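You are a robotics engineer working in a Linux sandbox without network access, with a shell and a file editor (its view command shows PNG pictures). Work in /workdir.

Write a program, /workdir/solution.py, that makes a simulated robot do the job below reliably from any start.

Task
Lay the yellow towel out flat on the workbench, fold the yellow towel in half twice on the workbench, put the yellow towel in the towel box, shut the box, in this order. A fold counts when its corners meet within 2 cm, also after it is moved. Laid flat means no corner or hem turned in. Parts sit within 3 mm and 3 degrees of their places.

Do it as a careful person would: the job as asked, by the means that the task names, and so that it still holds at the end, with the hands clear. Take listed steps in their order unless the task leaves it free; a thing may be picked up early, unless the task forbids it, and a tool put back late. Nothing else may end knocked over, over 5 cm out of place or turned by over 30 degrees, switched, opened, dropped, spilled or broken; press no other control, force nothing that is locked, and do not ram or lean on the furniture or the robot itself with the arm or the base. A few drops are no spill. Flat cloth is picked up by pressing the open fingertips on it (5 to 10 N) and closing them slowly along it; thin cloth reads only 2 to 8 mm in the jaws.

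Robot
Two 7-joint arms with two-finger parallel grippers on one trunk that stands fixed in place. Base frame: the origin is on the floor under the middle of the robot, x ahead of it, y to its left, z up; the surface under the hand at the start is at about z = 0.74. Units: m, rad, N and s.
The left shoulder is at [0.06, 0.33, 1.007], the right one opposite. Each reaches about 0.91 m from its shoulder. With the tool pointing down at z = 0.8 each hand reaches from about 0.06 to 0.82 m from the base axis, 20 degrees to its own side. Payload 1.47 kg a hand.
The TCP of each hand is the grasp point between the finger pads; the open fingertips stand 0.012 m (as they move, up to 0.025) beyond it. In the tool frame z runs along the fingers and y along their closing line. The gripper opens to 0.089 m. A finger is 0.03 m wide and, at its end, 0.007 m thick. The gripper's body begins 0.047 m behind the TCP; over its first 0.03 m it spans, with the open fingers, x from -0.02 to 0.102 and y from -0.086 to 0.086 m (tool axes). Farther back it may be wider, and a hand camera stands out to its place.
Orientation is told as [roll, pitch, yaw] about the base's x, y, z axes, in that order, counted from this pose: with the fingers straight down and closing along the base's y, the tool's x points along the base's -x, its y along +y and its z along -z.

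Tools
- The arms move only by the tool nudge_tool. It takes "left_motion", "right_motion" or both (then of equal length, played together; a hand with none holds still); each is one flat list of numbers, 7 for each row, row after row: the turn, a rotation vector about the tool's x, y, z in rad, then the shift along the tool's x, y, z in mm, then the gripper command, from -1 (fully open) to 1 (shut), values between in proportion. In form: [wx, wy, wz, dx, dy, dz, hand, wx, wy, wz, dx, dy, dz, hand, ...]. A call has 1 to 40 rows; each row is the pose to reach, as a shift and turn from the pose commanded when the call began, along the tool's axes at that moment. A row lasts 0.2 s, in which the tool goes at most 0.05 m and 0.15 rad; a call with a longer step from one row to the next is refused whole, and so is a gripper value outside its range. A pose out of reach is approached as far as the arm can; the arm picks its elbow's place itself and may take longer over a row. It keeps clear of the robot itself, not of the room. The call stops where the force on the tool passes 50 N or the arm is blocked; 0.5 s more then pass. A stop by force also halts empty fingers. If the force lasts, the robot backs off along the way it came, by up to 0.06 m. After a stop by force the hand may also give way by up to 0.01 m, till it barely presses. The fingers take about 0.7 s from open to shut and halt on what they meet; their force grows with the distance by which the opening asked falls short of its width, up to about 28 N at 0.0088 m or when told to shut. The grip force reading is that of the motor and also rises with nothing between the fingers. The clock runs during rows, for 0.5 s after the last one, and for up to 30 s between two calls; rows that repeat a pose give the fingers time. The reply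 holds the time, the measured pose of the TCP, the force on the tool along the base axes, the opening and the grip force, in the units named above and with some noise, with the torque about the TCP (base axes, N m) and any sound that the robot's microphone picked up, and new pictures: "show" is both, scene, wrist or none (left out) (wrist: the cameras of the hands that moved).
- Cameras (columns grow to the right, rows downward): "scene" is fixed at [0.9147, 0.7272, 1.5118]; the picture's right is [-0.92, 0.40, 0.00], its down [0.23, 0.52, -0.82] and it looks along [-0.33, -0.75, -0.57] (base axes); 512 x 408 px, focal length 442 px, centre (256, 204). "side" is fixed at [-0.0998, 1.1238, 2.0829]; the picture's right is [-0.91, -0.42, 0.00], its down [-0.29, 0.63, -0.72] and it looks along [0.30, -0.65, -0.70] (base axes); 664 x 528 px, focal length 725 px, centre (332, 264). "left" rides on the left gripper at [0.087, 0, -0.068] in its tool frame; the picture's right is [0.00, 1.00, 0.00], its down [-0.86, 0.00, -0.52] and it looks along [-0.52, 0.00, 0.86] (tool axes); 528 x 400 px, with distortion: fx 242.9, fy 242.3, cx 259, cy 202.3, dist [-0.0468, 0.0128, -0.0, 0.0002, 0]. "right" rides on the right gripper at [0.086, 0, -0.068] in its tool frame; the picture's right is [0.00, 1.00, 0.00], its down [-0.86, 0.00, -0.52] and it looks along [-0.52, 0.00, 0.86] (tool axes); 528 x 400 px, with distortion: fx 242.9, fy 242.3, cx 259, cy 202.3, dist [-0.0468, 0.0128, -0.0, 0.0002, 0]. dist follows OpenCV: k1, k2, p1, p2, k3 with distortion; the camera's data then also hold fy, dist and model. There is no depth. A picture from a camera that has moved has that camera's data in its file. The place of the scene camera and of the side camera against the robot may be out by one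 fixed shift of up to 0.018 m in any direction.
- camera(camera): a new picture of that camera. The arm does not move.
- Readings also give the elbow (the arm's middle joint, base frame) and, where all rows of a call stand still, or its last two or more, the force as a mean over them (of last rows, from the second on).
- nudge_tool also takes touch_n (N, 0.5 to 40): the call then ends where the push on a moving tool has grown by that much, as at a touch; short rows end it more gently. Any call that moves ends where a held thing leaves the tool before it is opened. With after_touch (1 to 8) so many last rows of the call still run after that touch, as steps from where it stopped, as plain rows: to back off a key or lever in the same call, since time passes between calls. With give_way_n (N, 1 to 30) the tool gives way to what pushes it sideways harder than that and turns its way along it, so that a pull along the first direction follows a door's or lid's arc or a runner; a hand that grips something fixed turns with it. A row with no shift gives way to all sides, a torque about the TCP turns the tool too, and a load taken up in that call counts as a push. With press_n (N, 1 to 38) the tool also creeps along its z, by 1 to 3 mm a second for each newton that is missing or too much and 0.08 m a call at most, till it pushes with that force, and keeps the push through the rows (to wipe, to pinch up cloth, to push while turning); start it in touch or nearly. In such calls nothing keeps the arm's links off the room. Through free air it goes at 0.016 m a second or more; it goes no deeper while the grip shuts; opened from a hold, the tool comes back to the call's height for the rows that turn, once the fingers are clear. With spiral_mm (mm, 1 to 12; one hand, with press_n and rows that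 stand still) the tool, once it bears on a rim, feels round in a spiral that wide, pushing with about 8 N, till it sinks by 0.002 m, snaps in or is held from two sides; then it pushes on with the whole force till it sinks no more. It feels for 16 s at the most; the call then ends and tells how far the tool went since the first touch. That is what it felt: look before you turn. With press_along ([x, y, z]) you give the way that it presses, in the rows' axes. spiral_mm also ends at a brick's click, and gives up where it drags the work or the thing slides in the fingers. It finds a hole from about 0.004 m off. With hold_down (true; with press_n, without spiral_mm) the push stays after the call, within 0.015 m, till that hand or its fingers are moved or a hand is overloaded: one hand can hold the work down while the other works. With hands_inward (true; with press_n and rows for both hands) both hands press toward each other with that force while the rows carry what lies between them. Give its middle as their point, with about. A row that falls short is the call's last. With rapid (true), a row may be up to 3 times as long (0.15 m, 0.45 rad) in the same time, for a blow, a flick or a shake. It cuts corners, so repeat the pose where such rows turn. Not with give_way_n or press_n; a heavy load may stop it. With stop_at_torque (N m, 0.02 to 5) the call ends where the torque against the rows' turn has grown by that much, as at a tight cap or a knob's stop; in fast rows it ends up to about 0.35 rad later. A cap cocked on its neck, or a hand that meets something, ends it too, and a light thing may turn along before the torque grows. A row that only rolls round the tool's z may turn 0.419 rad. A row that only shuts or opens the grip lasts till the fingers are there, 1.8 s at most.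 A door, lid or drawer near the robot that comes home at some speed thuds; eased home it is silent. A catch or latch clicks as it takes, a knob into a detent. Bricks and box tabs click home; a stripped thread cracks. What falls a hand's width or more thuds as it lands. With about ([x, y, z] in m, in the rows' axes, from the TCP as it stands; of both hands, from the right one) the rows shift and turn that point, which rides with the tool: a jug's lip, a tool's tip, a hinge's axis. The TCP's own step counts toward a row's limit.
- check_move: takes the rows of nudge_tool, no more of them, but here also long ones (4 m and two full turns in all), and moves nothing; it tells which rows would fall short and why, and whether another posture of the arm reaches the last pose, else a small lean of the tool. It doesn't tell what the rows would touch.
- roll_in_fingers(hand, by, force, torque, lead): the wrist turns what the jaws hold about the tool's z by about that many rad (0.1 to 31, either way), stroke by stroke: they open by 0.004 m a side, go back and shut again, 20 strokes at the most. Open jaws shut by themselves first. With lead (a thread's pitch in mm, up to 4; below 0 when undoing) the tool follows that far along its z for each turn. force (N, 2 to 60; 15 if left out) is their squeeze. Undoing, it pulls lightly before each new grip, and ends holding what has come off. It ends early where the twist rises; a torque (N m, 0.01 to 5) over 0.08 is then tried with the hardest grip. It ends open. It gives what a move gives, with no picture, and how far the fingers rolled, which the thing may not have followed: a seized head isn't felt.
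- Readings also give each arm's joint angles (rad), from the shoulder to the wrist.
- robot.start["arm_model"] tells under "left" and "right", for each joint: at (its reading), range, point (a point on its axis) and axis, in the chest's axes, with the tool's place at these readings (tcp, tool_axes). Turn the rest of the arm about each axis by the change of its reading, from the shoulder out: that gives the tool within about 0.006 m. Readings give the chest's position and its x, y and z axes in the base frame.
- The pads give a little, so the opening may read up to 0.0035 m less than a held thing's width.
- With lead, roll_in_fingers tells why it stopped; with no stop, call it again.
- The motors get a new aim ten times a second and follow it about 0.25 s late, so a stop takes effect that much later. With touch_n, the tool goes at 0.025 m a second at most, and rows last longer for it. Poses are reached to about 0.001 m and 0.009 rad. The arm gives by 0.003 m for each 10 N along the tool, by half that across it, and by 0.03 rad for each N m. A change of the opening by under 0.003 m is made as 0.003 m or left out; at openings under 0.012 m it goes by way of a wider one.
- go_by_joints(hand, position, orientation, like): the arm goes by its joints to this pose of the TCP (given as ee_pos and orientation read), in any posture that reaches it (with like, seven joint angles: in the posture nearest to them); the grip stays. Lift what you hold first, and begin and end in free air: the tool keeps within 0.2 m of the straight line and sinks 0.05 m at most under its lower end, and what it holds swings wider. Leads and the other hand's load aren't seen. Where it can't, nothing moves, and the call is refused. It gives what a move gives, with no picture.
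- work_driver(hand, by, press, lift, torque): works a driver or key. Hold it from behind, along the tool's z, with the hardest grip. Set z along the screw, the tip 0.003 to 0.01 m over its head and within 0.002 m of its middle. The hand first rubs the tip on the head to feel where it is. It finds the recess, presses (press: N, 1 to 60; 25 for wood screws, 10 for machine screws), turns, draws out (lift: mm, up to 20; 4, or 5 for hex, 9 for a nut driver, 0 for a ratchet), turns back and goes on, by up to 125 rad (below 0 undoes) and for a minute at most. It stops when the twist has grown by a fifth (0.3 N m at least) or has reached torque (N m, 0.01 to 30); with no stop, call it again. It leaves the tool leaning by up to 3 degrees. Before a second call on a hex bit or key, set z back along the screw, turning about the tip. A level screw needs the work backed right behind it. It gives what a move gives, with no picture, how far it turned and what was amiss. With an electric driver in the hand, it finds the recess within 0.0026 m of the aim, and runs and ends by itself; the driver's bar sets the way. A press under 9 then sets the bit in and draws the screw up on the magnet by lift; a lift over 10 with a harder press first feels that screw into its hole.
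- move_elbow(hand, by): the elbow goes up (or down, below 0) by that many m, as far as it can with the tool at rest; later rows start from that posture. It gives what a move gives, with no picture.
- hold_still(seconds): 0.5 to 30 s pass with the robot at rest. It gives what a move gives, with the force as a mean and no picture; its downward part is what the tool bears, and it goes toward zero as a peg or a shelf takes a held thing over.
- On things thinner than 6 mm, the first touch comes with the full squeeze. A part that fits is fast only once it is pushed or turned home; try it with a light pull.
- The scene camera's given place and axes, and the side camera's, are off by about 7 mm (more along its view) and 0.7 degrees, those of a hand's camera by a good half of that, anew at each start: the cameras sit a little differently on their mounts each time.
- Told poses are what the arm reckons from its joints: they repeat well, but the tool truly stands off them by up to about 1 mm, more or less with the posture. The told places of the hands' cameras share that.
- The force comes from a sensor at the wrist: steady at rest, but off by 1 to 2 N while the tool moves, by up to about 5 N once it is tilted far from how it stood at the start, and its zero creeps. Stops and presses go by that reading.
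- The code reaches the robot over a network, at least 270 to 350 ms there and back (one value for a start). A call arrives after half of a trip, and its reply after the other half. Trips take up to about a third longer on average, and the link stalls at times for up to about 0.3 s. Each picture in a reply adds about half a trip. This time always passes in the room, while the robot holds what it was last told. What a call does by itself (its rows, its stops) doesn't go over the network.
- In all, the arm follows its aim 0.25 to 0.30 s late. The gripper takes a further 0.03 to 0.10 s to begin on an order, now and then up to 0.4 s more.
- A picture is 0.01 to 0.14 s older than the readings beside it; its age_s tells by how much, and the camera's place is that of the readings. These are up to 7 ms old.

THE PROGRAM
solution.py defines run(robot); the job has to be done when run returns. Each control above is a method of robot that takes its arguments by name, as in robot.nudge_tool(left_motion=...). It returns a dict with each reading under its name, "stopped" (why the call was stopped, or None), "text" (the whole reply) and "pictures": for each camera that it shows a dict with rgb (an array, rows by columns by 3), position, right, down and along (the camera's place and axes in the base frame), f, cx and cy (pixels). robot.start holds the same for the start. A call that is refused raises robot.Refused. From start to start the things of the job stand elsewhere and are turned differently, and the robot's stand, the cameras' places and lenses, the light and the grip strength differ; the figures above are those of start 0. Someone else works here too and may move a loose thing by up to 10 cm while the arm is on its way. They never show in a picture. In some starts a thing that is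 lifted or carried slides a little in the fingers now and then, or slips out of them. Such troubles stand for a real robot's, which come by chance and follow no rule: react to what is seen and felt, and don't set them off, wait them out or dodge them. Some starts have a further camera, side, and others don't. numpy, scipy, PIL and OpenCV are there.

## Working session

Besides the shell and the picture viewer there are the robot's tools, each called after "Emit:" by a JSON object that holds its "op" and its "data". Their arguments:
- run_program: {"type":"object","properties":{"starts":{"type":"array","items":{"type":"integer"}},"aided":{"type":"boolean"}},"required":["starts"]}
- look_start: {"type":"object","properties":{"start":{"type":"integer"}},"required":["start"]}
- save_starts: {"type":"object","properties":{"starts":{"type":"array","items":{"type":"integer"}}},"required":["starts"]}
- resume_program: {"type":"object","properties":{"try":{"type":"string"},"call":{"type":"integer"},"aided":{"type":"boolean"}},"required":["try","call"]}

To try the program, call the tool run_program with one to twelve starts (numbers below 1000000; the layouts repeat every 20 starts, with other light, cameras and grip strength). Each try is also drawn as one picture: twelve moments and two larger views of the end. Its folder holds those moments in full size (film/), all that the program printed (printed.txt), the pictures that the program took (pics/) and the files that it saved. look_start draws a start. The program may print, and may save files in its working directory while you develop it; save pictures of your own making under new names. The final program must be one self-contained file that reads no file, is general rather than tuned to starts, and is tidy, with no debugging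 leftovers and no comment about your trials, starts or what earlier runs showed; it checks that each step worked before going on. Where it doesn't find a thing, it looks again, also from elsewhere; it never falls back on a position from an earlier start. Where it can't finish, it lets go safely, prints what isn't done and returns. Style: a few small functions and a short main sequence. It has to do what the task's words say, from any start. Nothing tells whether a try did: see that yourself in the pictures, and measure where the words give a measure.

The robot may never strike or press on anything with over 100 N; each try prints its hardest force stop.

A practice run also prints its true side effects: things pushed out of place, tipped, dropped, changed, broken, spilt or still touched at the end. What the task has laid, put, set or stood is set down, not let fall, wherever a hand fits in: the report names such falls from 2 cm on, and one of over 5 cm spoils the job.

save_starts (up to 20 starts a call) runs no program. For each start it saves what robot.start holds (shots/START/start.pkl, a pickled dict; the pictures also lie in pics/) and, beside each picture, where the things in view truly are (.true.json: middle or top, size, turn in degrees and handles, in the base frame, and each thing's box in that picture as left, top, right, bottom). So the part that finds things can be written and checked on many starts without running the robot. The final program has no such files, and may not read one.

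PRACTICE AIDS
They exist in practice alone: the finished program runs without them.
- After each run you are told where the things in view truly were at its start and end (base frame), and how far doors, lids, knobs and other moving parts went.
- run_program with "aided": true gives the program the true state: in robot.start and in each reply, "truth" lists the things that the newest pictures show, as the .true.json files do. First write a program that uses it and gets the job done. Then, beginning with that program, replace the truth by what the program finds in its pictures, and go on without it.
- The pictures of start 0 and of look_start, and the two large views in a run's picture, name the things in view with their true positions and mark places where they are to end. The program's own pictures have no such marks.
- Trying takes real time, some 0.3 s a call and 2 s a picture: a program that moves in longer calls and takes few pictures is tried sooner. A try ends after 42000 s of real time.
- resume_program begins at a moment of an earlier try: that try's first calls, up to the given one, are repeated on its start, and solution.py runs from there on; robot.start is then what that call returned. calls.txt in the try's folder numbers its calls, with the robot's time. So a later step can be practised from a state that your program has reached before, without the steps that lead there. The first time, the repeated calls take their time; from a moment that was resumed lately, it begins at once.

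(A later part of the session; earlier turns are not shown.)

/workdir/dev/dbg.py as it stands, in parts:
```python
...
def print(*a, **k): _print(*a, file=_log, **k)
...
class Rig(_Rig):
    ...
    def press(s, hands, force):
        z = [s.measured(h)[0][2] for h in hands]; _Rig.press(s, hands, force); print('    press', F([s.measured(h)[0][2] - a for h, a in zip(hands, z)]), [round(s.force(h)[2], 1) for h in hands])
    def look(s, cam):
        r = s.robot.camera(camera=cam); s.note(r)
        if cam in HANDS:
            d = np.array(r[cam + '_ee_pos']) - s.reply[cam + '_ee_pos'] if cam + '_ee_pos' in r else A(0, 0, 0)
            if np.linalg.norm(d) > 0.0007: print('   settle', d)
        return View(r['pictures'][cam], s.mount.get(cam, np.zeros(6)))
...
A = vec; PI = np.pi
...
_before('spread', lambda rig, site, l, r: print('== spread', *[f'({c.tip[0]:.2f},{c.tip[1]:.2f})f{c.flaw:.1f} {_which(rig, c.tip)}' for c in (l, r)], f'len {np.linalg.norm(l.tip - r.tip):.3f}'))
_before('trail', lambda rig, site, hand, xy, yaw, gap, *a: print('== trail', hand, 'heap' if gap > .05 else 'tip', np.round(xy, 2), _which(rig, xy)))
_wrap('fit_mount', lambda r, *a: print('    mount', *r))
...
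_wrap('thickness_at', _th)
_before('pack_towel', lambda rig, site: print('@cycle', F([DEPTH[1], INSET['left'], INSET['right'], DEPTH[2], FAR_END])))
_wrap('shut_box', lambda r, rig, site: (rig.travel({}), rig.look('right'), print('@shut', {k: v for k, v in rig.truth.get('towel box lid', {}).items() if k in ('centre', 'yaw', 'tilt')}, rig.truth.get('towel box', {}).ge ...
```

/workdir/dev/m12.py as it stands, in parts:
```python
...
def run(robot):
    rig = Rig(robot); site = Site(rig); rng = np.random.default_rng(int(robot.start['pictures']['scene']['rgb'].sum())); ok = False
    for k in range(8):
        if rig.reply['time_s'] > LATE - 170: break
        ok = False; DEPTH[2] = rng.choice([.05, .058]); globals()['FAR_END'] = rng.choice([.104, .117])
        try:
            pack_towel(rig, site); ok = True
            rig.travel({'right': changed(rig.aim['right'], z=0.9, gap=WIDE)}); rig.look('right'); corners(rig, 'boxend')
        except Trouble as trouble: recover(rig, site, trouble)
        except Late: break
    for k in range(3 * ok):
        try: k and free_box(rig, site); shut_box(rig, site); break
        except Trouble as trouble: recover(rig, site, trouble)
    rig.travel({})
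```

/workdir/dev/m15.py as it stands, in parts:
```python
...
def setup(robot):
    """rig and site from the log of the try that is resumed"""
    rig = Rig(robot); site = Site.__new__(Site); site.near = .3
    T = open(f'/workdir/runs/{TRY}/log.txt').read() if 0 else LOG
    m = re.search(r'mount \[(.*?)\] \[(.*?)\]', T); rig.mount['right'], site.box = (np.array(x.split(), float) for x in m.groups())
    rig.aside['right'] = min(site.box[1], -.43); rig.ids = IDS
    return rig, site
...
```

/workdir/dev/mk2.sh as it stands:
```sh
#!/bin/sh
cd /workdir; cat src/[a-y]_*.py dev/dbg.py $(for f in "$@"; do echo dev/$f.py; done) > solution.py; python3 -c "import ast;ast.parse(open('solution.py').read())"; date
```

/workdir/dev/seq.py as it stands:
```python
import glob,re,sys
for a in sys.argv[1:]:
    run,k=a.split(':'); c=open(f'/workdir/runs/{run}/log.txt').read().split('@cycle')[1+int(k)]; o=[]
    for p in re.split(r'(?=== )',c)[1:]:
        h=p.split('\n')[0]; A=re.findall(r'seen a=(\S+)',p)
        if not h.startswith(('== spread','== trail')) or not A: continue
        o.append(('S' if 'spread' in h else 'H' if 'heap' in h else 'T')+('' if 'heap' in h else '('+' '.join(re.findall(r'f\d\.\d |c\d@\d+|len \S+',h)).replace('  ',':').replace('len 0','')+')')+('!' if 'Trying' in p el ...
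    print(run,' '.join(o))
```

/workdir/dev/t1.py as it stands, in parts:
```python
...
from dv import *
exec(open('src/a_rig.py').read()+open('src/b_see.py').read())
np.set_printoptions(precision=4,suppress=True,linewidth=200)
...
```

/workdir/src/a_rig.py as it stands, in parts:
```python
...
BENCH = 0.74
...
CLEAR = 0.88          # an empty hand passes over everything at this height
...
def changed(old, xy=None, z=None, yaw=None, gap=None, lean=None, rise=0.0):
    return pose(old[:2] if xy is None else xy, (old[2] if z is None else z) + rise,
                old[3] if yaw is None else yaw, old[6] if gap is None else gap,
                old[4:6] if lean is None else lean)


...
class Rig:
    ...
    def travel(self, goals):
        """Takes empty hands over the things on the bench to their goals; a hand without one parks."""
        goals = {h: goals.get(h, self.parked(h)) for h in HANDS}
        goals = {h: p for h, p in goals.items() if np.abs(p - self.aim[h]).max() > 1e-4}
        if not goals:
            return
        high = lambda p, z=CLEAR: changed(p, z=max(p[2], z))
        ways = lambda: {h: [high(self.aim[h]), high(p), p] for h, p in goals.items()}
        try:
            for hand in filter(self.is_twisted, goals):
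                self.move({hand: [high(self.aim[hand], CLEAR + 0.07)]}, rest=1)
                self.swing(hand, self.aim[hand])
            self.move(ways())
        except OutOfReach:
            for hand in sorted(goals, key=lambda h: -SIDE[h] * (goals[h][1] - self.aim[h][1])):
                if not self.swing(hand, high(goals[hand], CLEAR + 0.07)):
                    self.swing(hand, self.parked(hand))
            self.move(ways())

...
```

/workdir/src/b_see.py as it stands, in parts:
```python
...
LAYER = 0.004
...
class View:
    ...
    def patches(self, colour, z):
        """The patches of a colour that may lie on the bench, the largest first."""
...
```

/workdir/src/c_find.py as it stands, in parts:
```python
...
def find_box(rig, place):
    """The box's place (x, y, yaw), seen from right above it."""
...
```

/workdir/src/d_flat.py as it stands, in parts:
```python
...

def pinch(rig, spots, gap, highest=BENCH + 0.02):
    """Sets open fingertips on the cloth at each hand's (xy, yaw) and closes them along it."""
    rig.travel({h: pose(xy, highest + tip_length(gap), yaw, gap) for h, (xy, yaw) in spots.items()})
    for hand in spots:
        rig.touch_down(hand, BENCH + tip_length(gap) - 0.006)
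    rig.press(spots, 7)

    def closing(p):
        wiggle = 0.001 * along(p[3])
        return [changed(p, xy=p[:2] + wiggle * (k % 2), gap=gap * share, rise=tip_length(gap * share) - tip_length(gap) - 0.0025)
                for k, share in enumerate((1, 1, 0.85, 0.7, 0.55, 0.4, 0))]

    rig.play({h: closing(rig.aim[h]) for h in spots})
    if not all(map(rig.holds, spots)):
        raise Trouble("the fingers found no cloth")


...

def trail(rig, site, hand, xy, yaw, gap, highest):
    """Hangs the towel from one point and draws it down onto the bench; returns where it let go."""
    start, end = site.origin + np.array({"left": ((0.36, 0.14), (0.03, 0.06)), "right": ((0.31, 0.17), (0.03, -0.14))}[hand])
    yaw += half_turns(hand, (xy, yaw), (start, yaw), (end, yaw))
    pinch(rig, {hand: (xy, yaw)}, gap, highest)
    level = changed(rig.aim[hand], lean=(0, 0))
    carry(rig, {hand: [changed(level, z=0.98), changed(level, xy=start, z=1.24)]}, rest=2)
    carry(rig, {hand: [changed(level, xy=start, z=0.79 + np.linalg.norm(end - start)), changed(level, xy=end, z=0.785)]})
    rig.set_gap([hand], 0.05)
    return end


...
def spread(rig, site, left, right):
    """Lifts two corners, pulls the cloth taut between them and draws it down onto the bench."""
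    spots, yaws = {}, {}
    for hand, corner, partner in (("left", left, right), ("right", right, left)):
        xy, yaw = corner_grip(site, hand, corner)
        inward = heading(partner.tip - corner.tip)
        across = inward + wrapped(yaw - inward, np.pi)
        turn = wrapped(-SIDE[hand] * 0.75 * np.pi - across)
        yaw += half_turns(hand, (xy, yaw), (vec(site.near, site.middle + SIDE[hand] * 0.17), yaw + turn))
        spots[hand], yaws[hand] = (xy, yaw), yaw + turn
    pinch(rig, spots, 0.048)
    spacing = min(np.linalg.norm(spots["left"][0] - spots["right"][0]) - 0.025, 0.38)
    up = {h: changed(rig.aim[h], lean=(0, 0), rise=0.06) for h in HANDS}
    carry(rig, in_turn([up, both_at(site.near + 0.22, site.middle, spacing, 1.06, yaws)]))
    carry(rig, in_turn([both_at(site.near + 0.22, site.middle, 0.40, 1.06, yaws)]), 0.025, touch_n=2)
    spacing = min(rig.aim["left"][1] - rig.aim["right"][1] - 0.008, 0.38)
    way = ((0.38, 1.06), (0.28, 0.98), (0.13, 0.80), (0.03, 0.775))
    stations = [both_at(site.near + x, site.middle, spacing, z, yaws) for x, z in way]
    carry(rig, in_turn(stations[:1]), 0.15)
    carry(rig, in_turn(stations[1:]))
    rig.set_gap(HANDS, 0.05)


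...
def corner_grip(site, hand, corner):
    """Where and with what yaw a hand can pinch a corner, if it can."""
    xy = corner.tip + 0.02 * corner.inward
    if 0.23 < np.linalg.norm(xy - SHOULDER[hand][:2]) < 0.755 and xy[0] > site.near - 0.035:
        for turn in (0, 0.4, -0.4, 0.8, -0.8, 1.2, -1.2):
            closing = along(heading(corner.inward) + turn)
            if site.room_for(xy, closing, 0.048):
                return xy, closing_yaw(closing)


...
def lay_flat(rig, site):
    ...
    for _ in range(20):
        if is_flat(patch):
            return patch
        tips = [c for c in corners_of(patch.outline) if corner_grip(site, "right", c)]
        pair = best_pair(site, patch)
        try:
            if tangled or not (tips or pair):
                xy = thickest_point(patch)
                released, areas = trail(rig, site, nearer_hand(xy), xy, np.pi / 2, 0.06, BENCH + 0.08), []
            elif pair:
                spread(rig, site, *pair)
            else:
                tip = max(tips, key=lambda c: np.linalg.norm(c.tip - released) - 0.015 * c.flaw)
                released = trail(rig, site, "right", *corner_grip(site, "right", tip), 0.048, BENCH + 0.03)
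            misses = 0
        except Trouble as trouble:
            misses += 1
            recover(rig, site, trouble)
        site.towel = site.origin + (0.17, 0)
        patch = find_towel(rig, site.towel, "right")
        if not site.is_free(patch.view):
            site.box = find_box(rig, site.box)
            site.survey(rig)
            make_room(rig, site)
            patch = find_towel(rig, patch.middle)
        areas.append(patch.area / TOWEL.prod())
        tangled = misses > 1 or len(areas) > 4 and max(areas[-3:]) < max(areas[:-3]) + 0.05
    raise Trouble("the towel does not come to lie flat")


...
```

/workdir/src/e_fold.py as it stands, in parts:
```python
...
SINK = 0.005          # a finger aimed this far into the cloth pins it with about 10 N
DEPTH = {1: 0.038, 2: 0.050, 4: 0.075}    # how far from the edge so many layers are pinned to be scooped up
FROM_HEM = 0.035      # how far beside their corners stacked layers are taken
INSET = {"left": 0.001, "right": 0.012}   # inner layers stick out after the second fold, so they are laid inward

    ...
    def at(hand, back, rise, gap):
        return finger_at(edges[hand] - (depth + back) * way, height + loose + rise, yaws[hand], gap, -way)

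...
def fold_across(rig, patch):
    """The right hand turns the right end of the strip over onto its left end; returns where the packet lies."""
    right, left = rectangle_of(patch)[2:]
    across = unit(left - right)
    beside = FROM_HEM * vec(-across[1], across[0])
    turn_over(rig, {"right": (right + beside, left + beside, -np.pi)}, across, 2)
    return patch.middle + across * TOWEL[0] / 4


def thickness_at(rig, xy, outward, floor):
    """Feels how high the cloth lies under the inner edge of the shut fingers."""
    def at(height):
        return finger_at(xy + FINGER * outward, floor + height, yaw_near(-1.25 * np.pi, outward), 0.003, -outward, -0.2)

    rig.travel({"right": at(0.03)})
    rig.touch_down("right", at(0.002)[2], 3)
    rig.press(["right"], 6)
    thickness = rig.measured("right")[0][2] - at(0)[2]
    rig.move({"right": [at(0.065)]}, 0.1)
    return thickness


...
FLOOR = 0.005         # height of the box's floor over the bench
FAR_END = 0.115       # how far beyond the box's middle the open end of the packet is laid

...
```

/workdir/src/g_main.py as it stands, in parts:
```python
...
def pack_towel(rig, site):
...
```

```bash
cd /workdir && python3 - <<'E'
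def sub(f,a,b,n=1):
    s=open(f).read(); assert s.count(a)==n,(f,a,s.count(a)); open(f,'w').write(s.replace(a,b))
f='src/e_fold.py'
sub(f,'2: 0.050, 4: 0.075','2: 0.058, 4: 0.066')
sub(f,'FAR_END = 0.115','FAR_END = 0.100')
sub(f,'"left": 0.001','"left": 0.003')
sub(f,'left + beside,','left + beside - 0.005 * across,')
sub(f,'-outward, -0.2)','-outward, -0.35)')
sub(f,'''    rig.travel({"right": at(0.03)})''','''    rig.travel({"right": at(0.055)})''')
f='src/a_rig.py'
sub(f,'''        ways = lambda: {h: [high(self.aim[h]), high(p), p] for h, p in goals.items()}
''','''        slowly_down = lambda p: [changed(p, z=z) for z in np.arange(CLEAR - 0.05, p[2], -0.014)] + [p]
        ways = lambda: {h: [high(self.aim[h]), high(p), *slowly_down(p)] for h, p in goals.items()}
''')
f='src/d_flat.py'
sub(f,'''def pinch(rig, spots, gap, highest=BENCH + 0.02):
    """Sets open fingertips on the cloth at each hand's (xy, yaw) and closes them along it."""
''','''def pinch(rig, spots, heap=False):
    """Presses open fingertips on the cloth at each hand's (xy, yaw) and closes them along it; of a heap it takes the top."""
    gap, highest = (0.06, BENCH + 0.08) if heap else (PINCH, BENCH + 0.025)
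''')
sub(f,'''    rig.press(spots, 7)
''','''    if not heap:
        rig.press(spots, 7)
''')
sub(f,'''flat

def pinch''','''flat

PINCH = 0.048         # opening with which a corner is pinched


def pinch''')
sub(f,'xy, yaw, gap, highest):','xy, yaw, heap=False):')
sub(f,'(xy, yaw)}, gap, highest)','(xy, yaw)}, heap)')
sub(f,'pinch(rig, spots, 0.048)','pinch(rig, spots)')
sub(f,'closing, 0.048)','closing, PINCH)')
sub(f,'np.pi / 2, 0.06, BENCH + 0.08)','np.pi / 2, heap=True)')
sub(f,'''                released = trail(rig, site, "right", *corner_grip(site, "right", tip), 0.048, BENCH + 0.03)''','''                released = tip.tip
                released = trail(rig, site, "right", *corner_grip(site, "right", tip))''')
sub(f,'misses > 1','misses > 2')
sub('dev/m12.py',"DEPTH[2] = rng.choice([.05, .058]); globals()['FAR_END'] = rng.choice([.104, .117])","DEPTH[2] = rng.choice([.057, .063]); DEPTH[4] = rng.choice([.063, .068])")
sub('dev/dbg.py',"DEPTH[2], FAR_END]","DEPTH[2], DEPTH[4]]")
sub('dev/dbg.py',"xy, yaw, gap, *a: print('== trail', hand, 'heap' if gap > .05 else","xy, yaw, heap=False: print('== trail', hand, 'heap' if heap else")
E
cat > dev/m13.py <<'E'
def run(robot):
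    rig, site = setup(robot); site.lid = A(.425, .177, PI / 2); site.tray = np.zeros((0, 2), np.float32); lf = lay_flat
    for n in 'make_room smooth_corners lay_flat fold_lengthwise'.split(): globals()[n] = lambda *a: None
    globals()['fold_across'] = lambda *a: rig.look('right').patches('towel', BENCH + 4 * LAYER)[0].middle
    pack_towel(rig, site); find_box(rig, site.box); site.towel = site.box[:2]
    globals()['LATE'] = 600
    try: lf(rig, site)
    except Late: pass
E
dev/mk2.sh m12 m15 m13 c
```

```text
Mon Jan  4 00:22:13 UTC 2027
```

Emit:
{"op": "resume_program", "data": {"try": "065_start80", "call": 124, "aided": true}}

```text
start 80: the program ran to its end; ended at 606 s after 110 calls; force stops 0; side effects: blot towel is still touched; picture: runs/070_start80/film.png
truly, at the start (base frame, m): yellow towel middle [0.739, 0.195, 0.762], its own corners [[0.768, 0.141, 0.76], [0.842, 0.264, 0.796], [0.641, 0.281, 0.776], [0.644, 0.102, 0.747]], 32% lying open; workbench top [0.647, -0.245, 0.74], turned -90.0 degrees; towel box top [0.467, -0.585, 0.745], turned -90.0 degrees; towel box lid middle [0.425, 0.177, 0.757], turned -1.0 degrees; drip tray middle [0.74, 0.192, 0.754], turned -89.0 degrees
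truly, at the end (base frame, m): yellow towel middle [0.408, -0.222, 0.749], its own corners [[0.312, -0.009, 0.743], [0.53, -0.086, 0.743], [0.327, -0.381, 0.744], [0.33, -0.377, 0.752]], 59% lying open; workbench top [0.647, -0.245, 0.74], turned -90.0 degrees; towel box top [0.467, -0.585, 0.745], turned -90.0 degrees; towel box lid middle [0.425, 0.177, 0.757], turned -1.0 degrees; towel box middle [0.467, -0.585, 0.767], turned -90.0 degrees
```

```bash
cd /workdir && R=$(ls runs | tail -1); grep "^@\|!!\|Trying\|^    box" runs/$R/log.txt | cut -c1-150; python3 dev/seq.py $R:0; dev/mk2.sh m12
```

```text
@cycle [38,3,12,58,66]
@fold2  A2 [-1,5,5] B2 [3,9,16] B1 [-5,-1,20] MAX 13 zA1 0 top 29 t=322
@  size [208,148] fill 0.912
@  probe bench 16.4 reach [29,34,38,28]
@  probe bench 15.2 reach [7,12,16,6]
@  probe bench 15.7 reach [10,9,13,5]
@  meet True
    box [ 0.4681 -0.5871  0.0033] true {'centre': [0.467, -0.585, 0.767], 'yaw': -90.0, 'tilt': 0}
@fold2  A2 [-1,5,5] B2 [2,9,16] B1 [-4,0,20] MAX 11 zA1 0 top 27 t=363
@  size [208,148] fill 0.919
@  jaws [12]
@  jaws end [11]
    box [ 0.4684 -0.5876  0.0025] true {'centre': [0.467, -0.585, 0.767], 'yaw': -90.0, 'tilt': 0}
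@box    A2 [13,56,0] B2 [16,62,6] B1 [11,58,12] MAX 64 zA1 5 top 37 t=404
@  probe box 13.2 reach [-27,29,35,31]
@  probe box 12.0 reach [-49,7,13,9]
@  probe box 12.5 reach [-5,8,11,6]
@  meet True
    box [ 0.4686 -0.5877  0.0027] true {'centre': [0.467, -0.585, 0.767], 'yaw': -90.0, 'tilt': 0}
@box    A2 [12,57,0] B2 [17,63,7] B1 [11,59,12] MAX 65 zA1 5 top 36 t=445
070_start80 H.23 T(c3@97).44 S(f1.2:c0@2 f1.5:c3@122 .397).47 S(f1.2:c0@4 f1.3:c3@136 .414).47
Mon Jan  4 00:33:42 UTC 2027
```

```bash
cd /workdir; wc -l src/*; cat src/e_fold.py; cat src/g_main.py
```

```text
  243 src/a_rig.py
  234 src/b_see.py
  140 src/c_find.py
  171 src/d_flat.py
  189 src/e_fold.py
  102 src/f_lid.py
   50 src/g_main.py
 1129 total


# ---------------------------------------------------------------- folding

PRESSED = 0.0025      # thickness of a layer under a finger that pins it
SINK = 0.005          # a finger aimed this far into the cloth pins it with about 10 N
DEPTH = {1: 0.038, 2: 0.058, 4: 0.066}    # how far from the edge so many layers are pinned to be scooped up
FROM_HEM = 0.035      # how far beside their corners stacked layers are taken
INSET = {"left": 0.003, "right": 0.012}   # inner layers stick out after the second fold, so they are laid inward


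def finger_at(xy, height, yaw, gap, side, tilt=0.0):
    """The pose that puts the tip of the finger on one side at a height over the bench, leaning to that side."""
    p = pose((0, 0), 0, yaw, gap, side * tilt)
    p[:3] = vec(*xy, BENCH + height) - vec(*(side * np.cos(tilt)), np.sin(tilt)) * gap / 2 - axes_of(p)[:, 2] * tip_length(gap)
    return p


def yaw_near(yaw, closing):
    return yaw + wrapped(closing_yaw(closing) - yaw, np.pi)


def scooping(edge, inward, yaw, layers):
    """The poses in which the inner finger pins the layers while the outer one gathers them from the bench."""
    depth, height = DEPTH[layers], layers * PRESSED
    return [finger_at(edge + depth * inward, height - SINK, yaw_near(yaw, inward), gap, inward, np.arcsin((height - 0.0018) / (gap + FINGER)))
            for gap in np.linspace(depth + 0.008, 0.011 + 0.0037 * layers, 8)]


def scoop(rig, ways):
    """Takes hold of an edge; returns the poses of the hands, set upright."""
    rig.travel({h: changed(way[0], rise=0.024) for h, way in ways.items()})
    rig.move({h: way[:1] for h, way in ways.items()}, speed=0.03, rest=1)
    rig.play({h: way[1:] + [changed(way[-1], gap=0)] for h, way in ways.items()})
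    if not all(map(rig.holds, ways)):
        raise Trouble("the fingers found no cloth")
    return {h: changed(rig.aim[h], lean=(0, 0)) for h in ways}


def stroking(edge, outward, yaw, length, height):
    """The poses in which shut fingers stroke a turned-up edge outward and pat it down."""
    course = ((-1, length + 0.005), (-1, 0.022), (-0.6, 0.018), (-0.25, 0.008), (-0.2, 0), (-0.2, 0.03))
    return [finger_at(edge + (share * length - 0.011) * outward, height + rise, yaw, 0.004, -outward) for share, rise in course]


def lay_down(rig, edges, way, depth, height, loose=0.0):
    """Holds the cloth down with the trailing finger, lets its gathered edge unroll to each hand's place and smooths it."""
    yaws, wide = {h: rig.aim[h][3] for h in edges}, min(depth + 0.01, 0.066)

    def at(hand, back, rise, gap):
        return finger_at(edges[hand] - (depth + back) * way, height + loose + rise, yaws[hand], gap, -way)

    carry(rig, {h: [at(h, 0.002, 0, 0)] for h in edges}, 0.04)
    rig.play({h: [at(h, 0.006, -0.15 * height, gap) for gap in np.linspace(rig.gap(h) + 0.004, wide, 6)] for h in edges})
    rig.move({h: [at(h, 0.008, depth + 0.003, wide)] for h in edges}, speed=0.08)
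    rig.move({h: stroking(edges[h] - 0.005 * way, way, yaws[h], depth + 0.005, height) for h in edges}, speed=0.07)


def turn_over(rig, jobs, way, layers):
    """Scoops up an edge and takes it in a low arc onto the opposite one; a hand's job is (point, its place, yaw)."""
    depth, height, apex = DEPTH[layers], 2 * layers * LAYER, 0.04 + 0.015 * layers
    starts = scoop(rig, {h: scooping(point, way, yaw, layers) for h, (point, _, yaw) in jobs.items()})
    stops = {h: finger_at(jobs[h][1] - (depth + 0.002) * way, height + 0.012, starts[h][3], 0, -way) for h in jobs}
    arc = ((0.06, 0.03), (0.3, apex), (0.75, 0.8 * apex), (0.97, 0.015), (1, 0))
    carry(rig, {h: [changed(starts[h] + share * (stops[h] - starts[h]), rise=rise) for share, rise in arc] for h in jobs}, 0.15)
    lay_down(rig, {h: jobs[h][1] for h in jobs}, way, depth, height)


def check_folded(rig, near, size, layers):
    """The folded towel, if it has the size it should have."""
    patch = find_towel(rig, near, "right", layers)
    if (patch.size > size + 0.03).any() or (patch.size < size - 0.02).any() or patch.area < 0.8 * patch.size.prod():
        raise Trouble("the layers of the fold do not meet")
    return patch


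def smooth_corners(rig, patch):
    """Strokes down the two corners by which the towel was laid."""
    quad = rectangle_of(patch)
    ways = {}
    for hand, corner, beside, beyond in (("left", *quad[[0, 1, 3]]), ("right", *quad[[1, 0, 2]])):
        outward = unit(unit(corner - beside) + unit(corner - beyond))
        ways[hand] = stroking(corner - 0.006 * outward, outward, yaw_near(SIDE[hand] * 0.75 * np.pi, outward), 0.045, LAYER)
    rig.travel({h: way[0] for h, way in ways.items()})
    rig.move(ways, speed=0.07)
    patch = find_towel(rig, patch.middle, "right")
    if not is_flat(patch):
        raise Trouble("the towel no longer lies flat")
    return patch


def fold_lengthwise(rig, patch):
    """Both hands turn the near hem over onto the far one; returns the folded strip."""
    near_left, near_right, far_right, far_left = rectangle_of(patch)
    across = unit(near_left + far_left - near_right - far_right)
    ahead = vec(across[1], -across[0])
    jobs = {h: (near - 0.021 * SIDE[h] * across, far - (0.021 * SIDE[h] + INSET[h] * SIDE[h]) * across, SIDE[h] * np.pi / 2)
            for h, near, far in (("left", near_left, far_left), ("right", near_right, far_right))}
    turn_over(rig, jobs, ahead, 1)
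    strip = check_folded(rig, patch.middle + ahead * TOWEL[1] / 4, TOWEL * (1, 0.5), 2)
    quad = rectangle_of(strip)
    if np.linalg.norm(quad[[0, 1]] - quad[[3, 2]], axis=1).max() > TOWEL[1] / 2 + 0.008:
        raise Trouble("the hems of the first fold do not meet")
    return strip


def fold_across(rig, patch):
    """The right hand turns the right end of the strip over onto its left end; returns where the packet lies."""
    right, left = rectangle_of(patch)[2:]
    across = unit(left - right)
    beside = FROM_HEM * vec(-across[1], across[0])
    turn_over(rig, {"right": (right + beside, left + beside - 0.005 * across, -np.pi)}, across, 2)
    return patch.middle + across * TOWEL[0] / 4


def thickness_at(rig, xy, outward, floor):
    """Feels how high the cloth lies under the inner edge of the shut fingers."""
    def at(height):
        return finger_at(xy + FINGER * outward, floor + height, yaw_near(-1.25 * np.pi, outward), 0.003, -outward, -0.35)

    rig.travel({"right": at(0.055)})
    rig.touch_down("right", at(0.002)[2], 3)
    rig.press(["right"], 6)
    thickness = rig.measured("right")[0][2] - at(0)[2]
    rig.move({"right": [at(0.065)]}, 0.1)
    return thickness


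def corners_meet(rig, patch, opening, floor):
    """Whether no layer of a packet, whose open end has this heading, is missing close to either edge of its corner."""
    frame = np.array([along(opening), along(opening - np.pi / 2)])
    rough = max(patch.outline, key=lambda xy: xy @ frame.sum(0))
    yaw = yaw_near(-1.25 * np.pi, frame[0])
    rig.travel({"right": pose(rough + 0.09 * along(yaw), 0.94, yaw, WIDE)})
    seen = rig.look("right").patches("towel", BENCH + floor + 2 * LAYER)
    points = (np.vstack([ring_of(p.outline) for p in seen or [patch]]) - rough) @ frame.T
    corner = points[(abs(points) < 0.04).all(1)].max(0, initial=-0.04)
    inside, *spots = rough + (corner - [(0.04, 0.045), (0.018, 0.03), (0.03, 0.015)]) @ frame
    full = max(thickness_at(rig, inside, frame[0], floor), 0.0132)
    return all(full - PRESSED < thickness_at(rig, xy, outward, floor) < 0.025 for xy, outward in zip(spots, frame))


# ---------------------------------------------------------------- into the box

FLOOR = 0.005         # height of the box's floor over the bench
FAR_END = 0.100       # how far beyond the box's middle the open end of the packet is laid


def packet_scooping(patch):
    """The poses that scoop up the open end of the packet, and the direction in which that end points."""
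    right, left = rectangle_of(patch)[2:]
    across = unit(left - right)
    out, aside = ((ring_of(patch.outline) - left) @ np.array([across, (-across[1], across[0])]).T).T
    edge = left + FROM_HEM * vec(-across[1], across[0]) + out[abs(aside - FROM_HEM) < 0.018].max(initial=-0.01) * across
    return scooping(edge, -across, -np.pi, 4), across


def draw_near(rig, patch):
    """Presses on the packet and slides it toward the right arm, if that cannot scoop it up where it lies."""
    if max(overreach("right", p) for p in packet_scooping(patch)[0]) <= 0:
        return patch
    start, shift = patch.middle - (0, 0.015), vec(0, -0.1)
    rig.travel({"right": pose(start, BENCH + 0.045 + tip_length(0.07), -np.pi, 0.07)})
    rig.touch_down("right", BENCH + 0.008 + tip_length(0.07), 3)
    rig.move({"right": [changed(rig.aim["right"], xy=start + shift)]}, speed=0.06, rest=1)
    return check_folded(rig, patch.middle + shift, TOWEL / 2, 4)


def stow(rig, box, patch):
    """Carries the packet by its open end and draws it over the rim into the box, corners first, so that all else trails."""
    way, across = packet_scooping(patch)
    held = scoop(rig, {"right": way})["right"]
    carry(rig, {"right": [changed(held, xy=held[:2] - shift * across, z=z) for shift, z in ((0.02, 0.82), (0.1, 0.92), (0.1, 0.98))]}, 0.15)
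    ahead, right = along(box[2]), along(box[2] - np.pi / 2)
    pin = box[:2] + (FAR_END - DEPTH[4]) * ahead + (0.068 - FROM_HEM) * right
    course = [finger_at(pin - back * (ahead + 0.7 * right), FLOOR + height, box[2] - 1.5 * np.pi, 0, -ahead)
              for back, height in ((0.187, 0.22), (0.177, 0.17), (0.137, 0.11), (0.087, 0.075), (0.024, 0.045), (0, 0.031))]
    carry(rig, {"right": course[:1]}, 0.18, rest=2)
    carry(rig, {"right": course[1:]}, 0.1)
    lay_down(rig, {"right": pin + (DEPTH[4] + 0.002) * ahead}, ahead, DEPTH[4], FLOOR + 4 * LAYER, loose=0.008)


def stowed_packet(rig, site):
    """The packet, if it lies within the box's walls."""
    box = site.box = find_box(rig, site.box)
    view = look_at(rig, "right", box[:2], 1.0, grip_yaw("right", box))
    for patch in view.patches("towel", BENCH + 0.025)[:1]:
        if beyond_hull(view.on_plane(patch.slopes, RIM), footprint(box)).max() < -0.002 and abs(patch.size - TOWEL / 2).max() < 0.04:
            return patch


# ---------------------------------------------------------------- the job

def pack_towel(rig, site):
    make_room(rig, site)
    flat = smooth_corners(rig, lay_flat(rig, site))
    middle = fold_across(rig, fold_lengthwise(rig, flat))
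    packet = draw_near(rig, check_folded(rig, middle, TOWEL / 2, 4))
    if not corners_meet(rig, packet, heading(packet_scooping(packet)[1]), 0):
        raise Trouble("the corners of the second fold do not meet")
    site.box = find_box(rig, site.box)
    stow(rig, site.box, check_folded(rig, packet.middle, TOWEL / 2, 4))
    packet = stowed_packet(rig, site)
    if not (packet and corners_meet(rig, packet, site.box[2], FLOOR)):
        raise Trouble("the towel does not lie neatly in the box")


def do_job(rig):
    """Packs the towel and shuts the box; after a step that failed it tidies up and begins again where needed."""
    site, lid_tries, trouble = None, 0, None
    for _ in range(20):
        try:
            site = site or Site(rig)
            if trouble:
                recover(rig, site, trouble)
            if lid_tries:
                free_box(rig, site)
            if lid_tries % 7 == 0 or not stowed_packet(rig, site):
                lid_tries = 0
                pack_towel(rig, site)
            lid_tries += 1
            return shut_box(rig, site)
        except Trouble as new:
            trouble = new
    if site:
        with suppress(Trouble):
            recover(rig, site, trouble)
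    raise Trouble("the box is not shut" if lid_tries else "the towel does not lie folded in the box")


def run(robot):
    rig = Rig(robot)
    try:
        do_job(rig)
        print("The towel lies folded in the shut box.")
    except Trouble as trouble:
        print("Not done:", trouble)
    with suppress(Trouble):
        rig.travel({})
```

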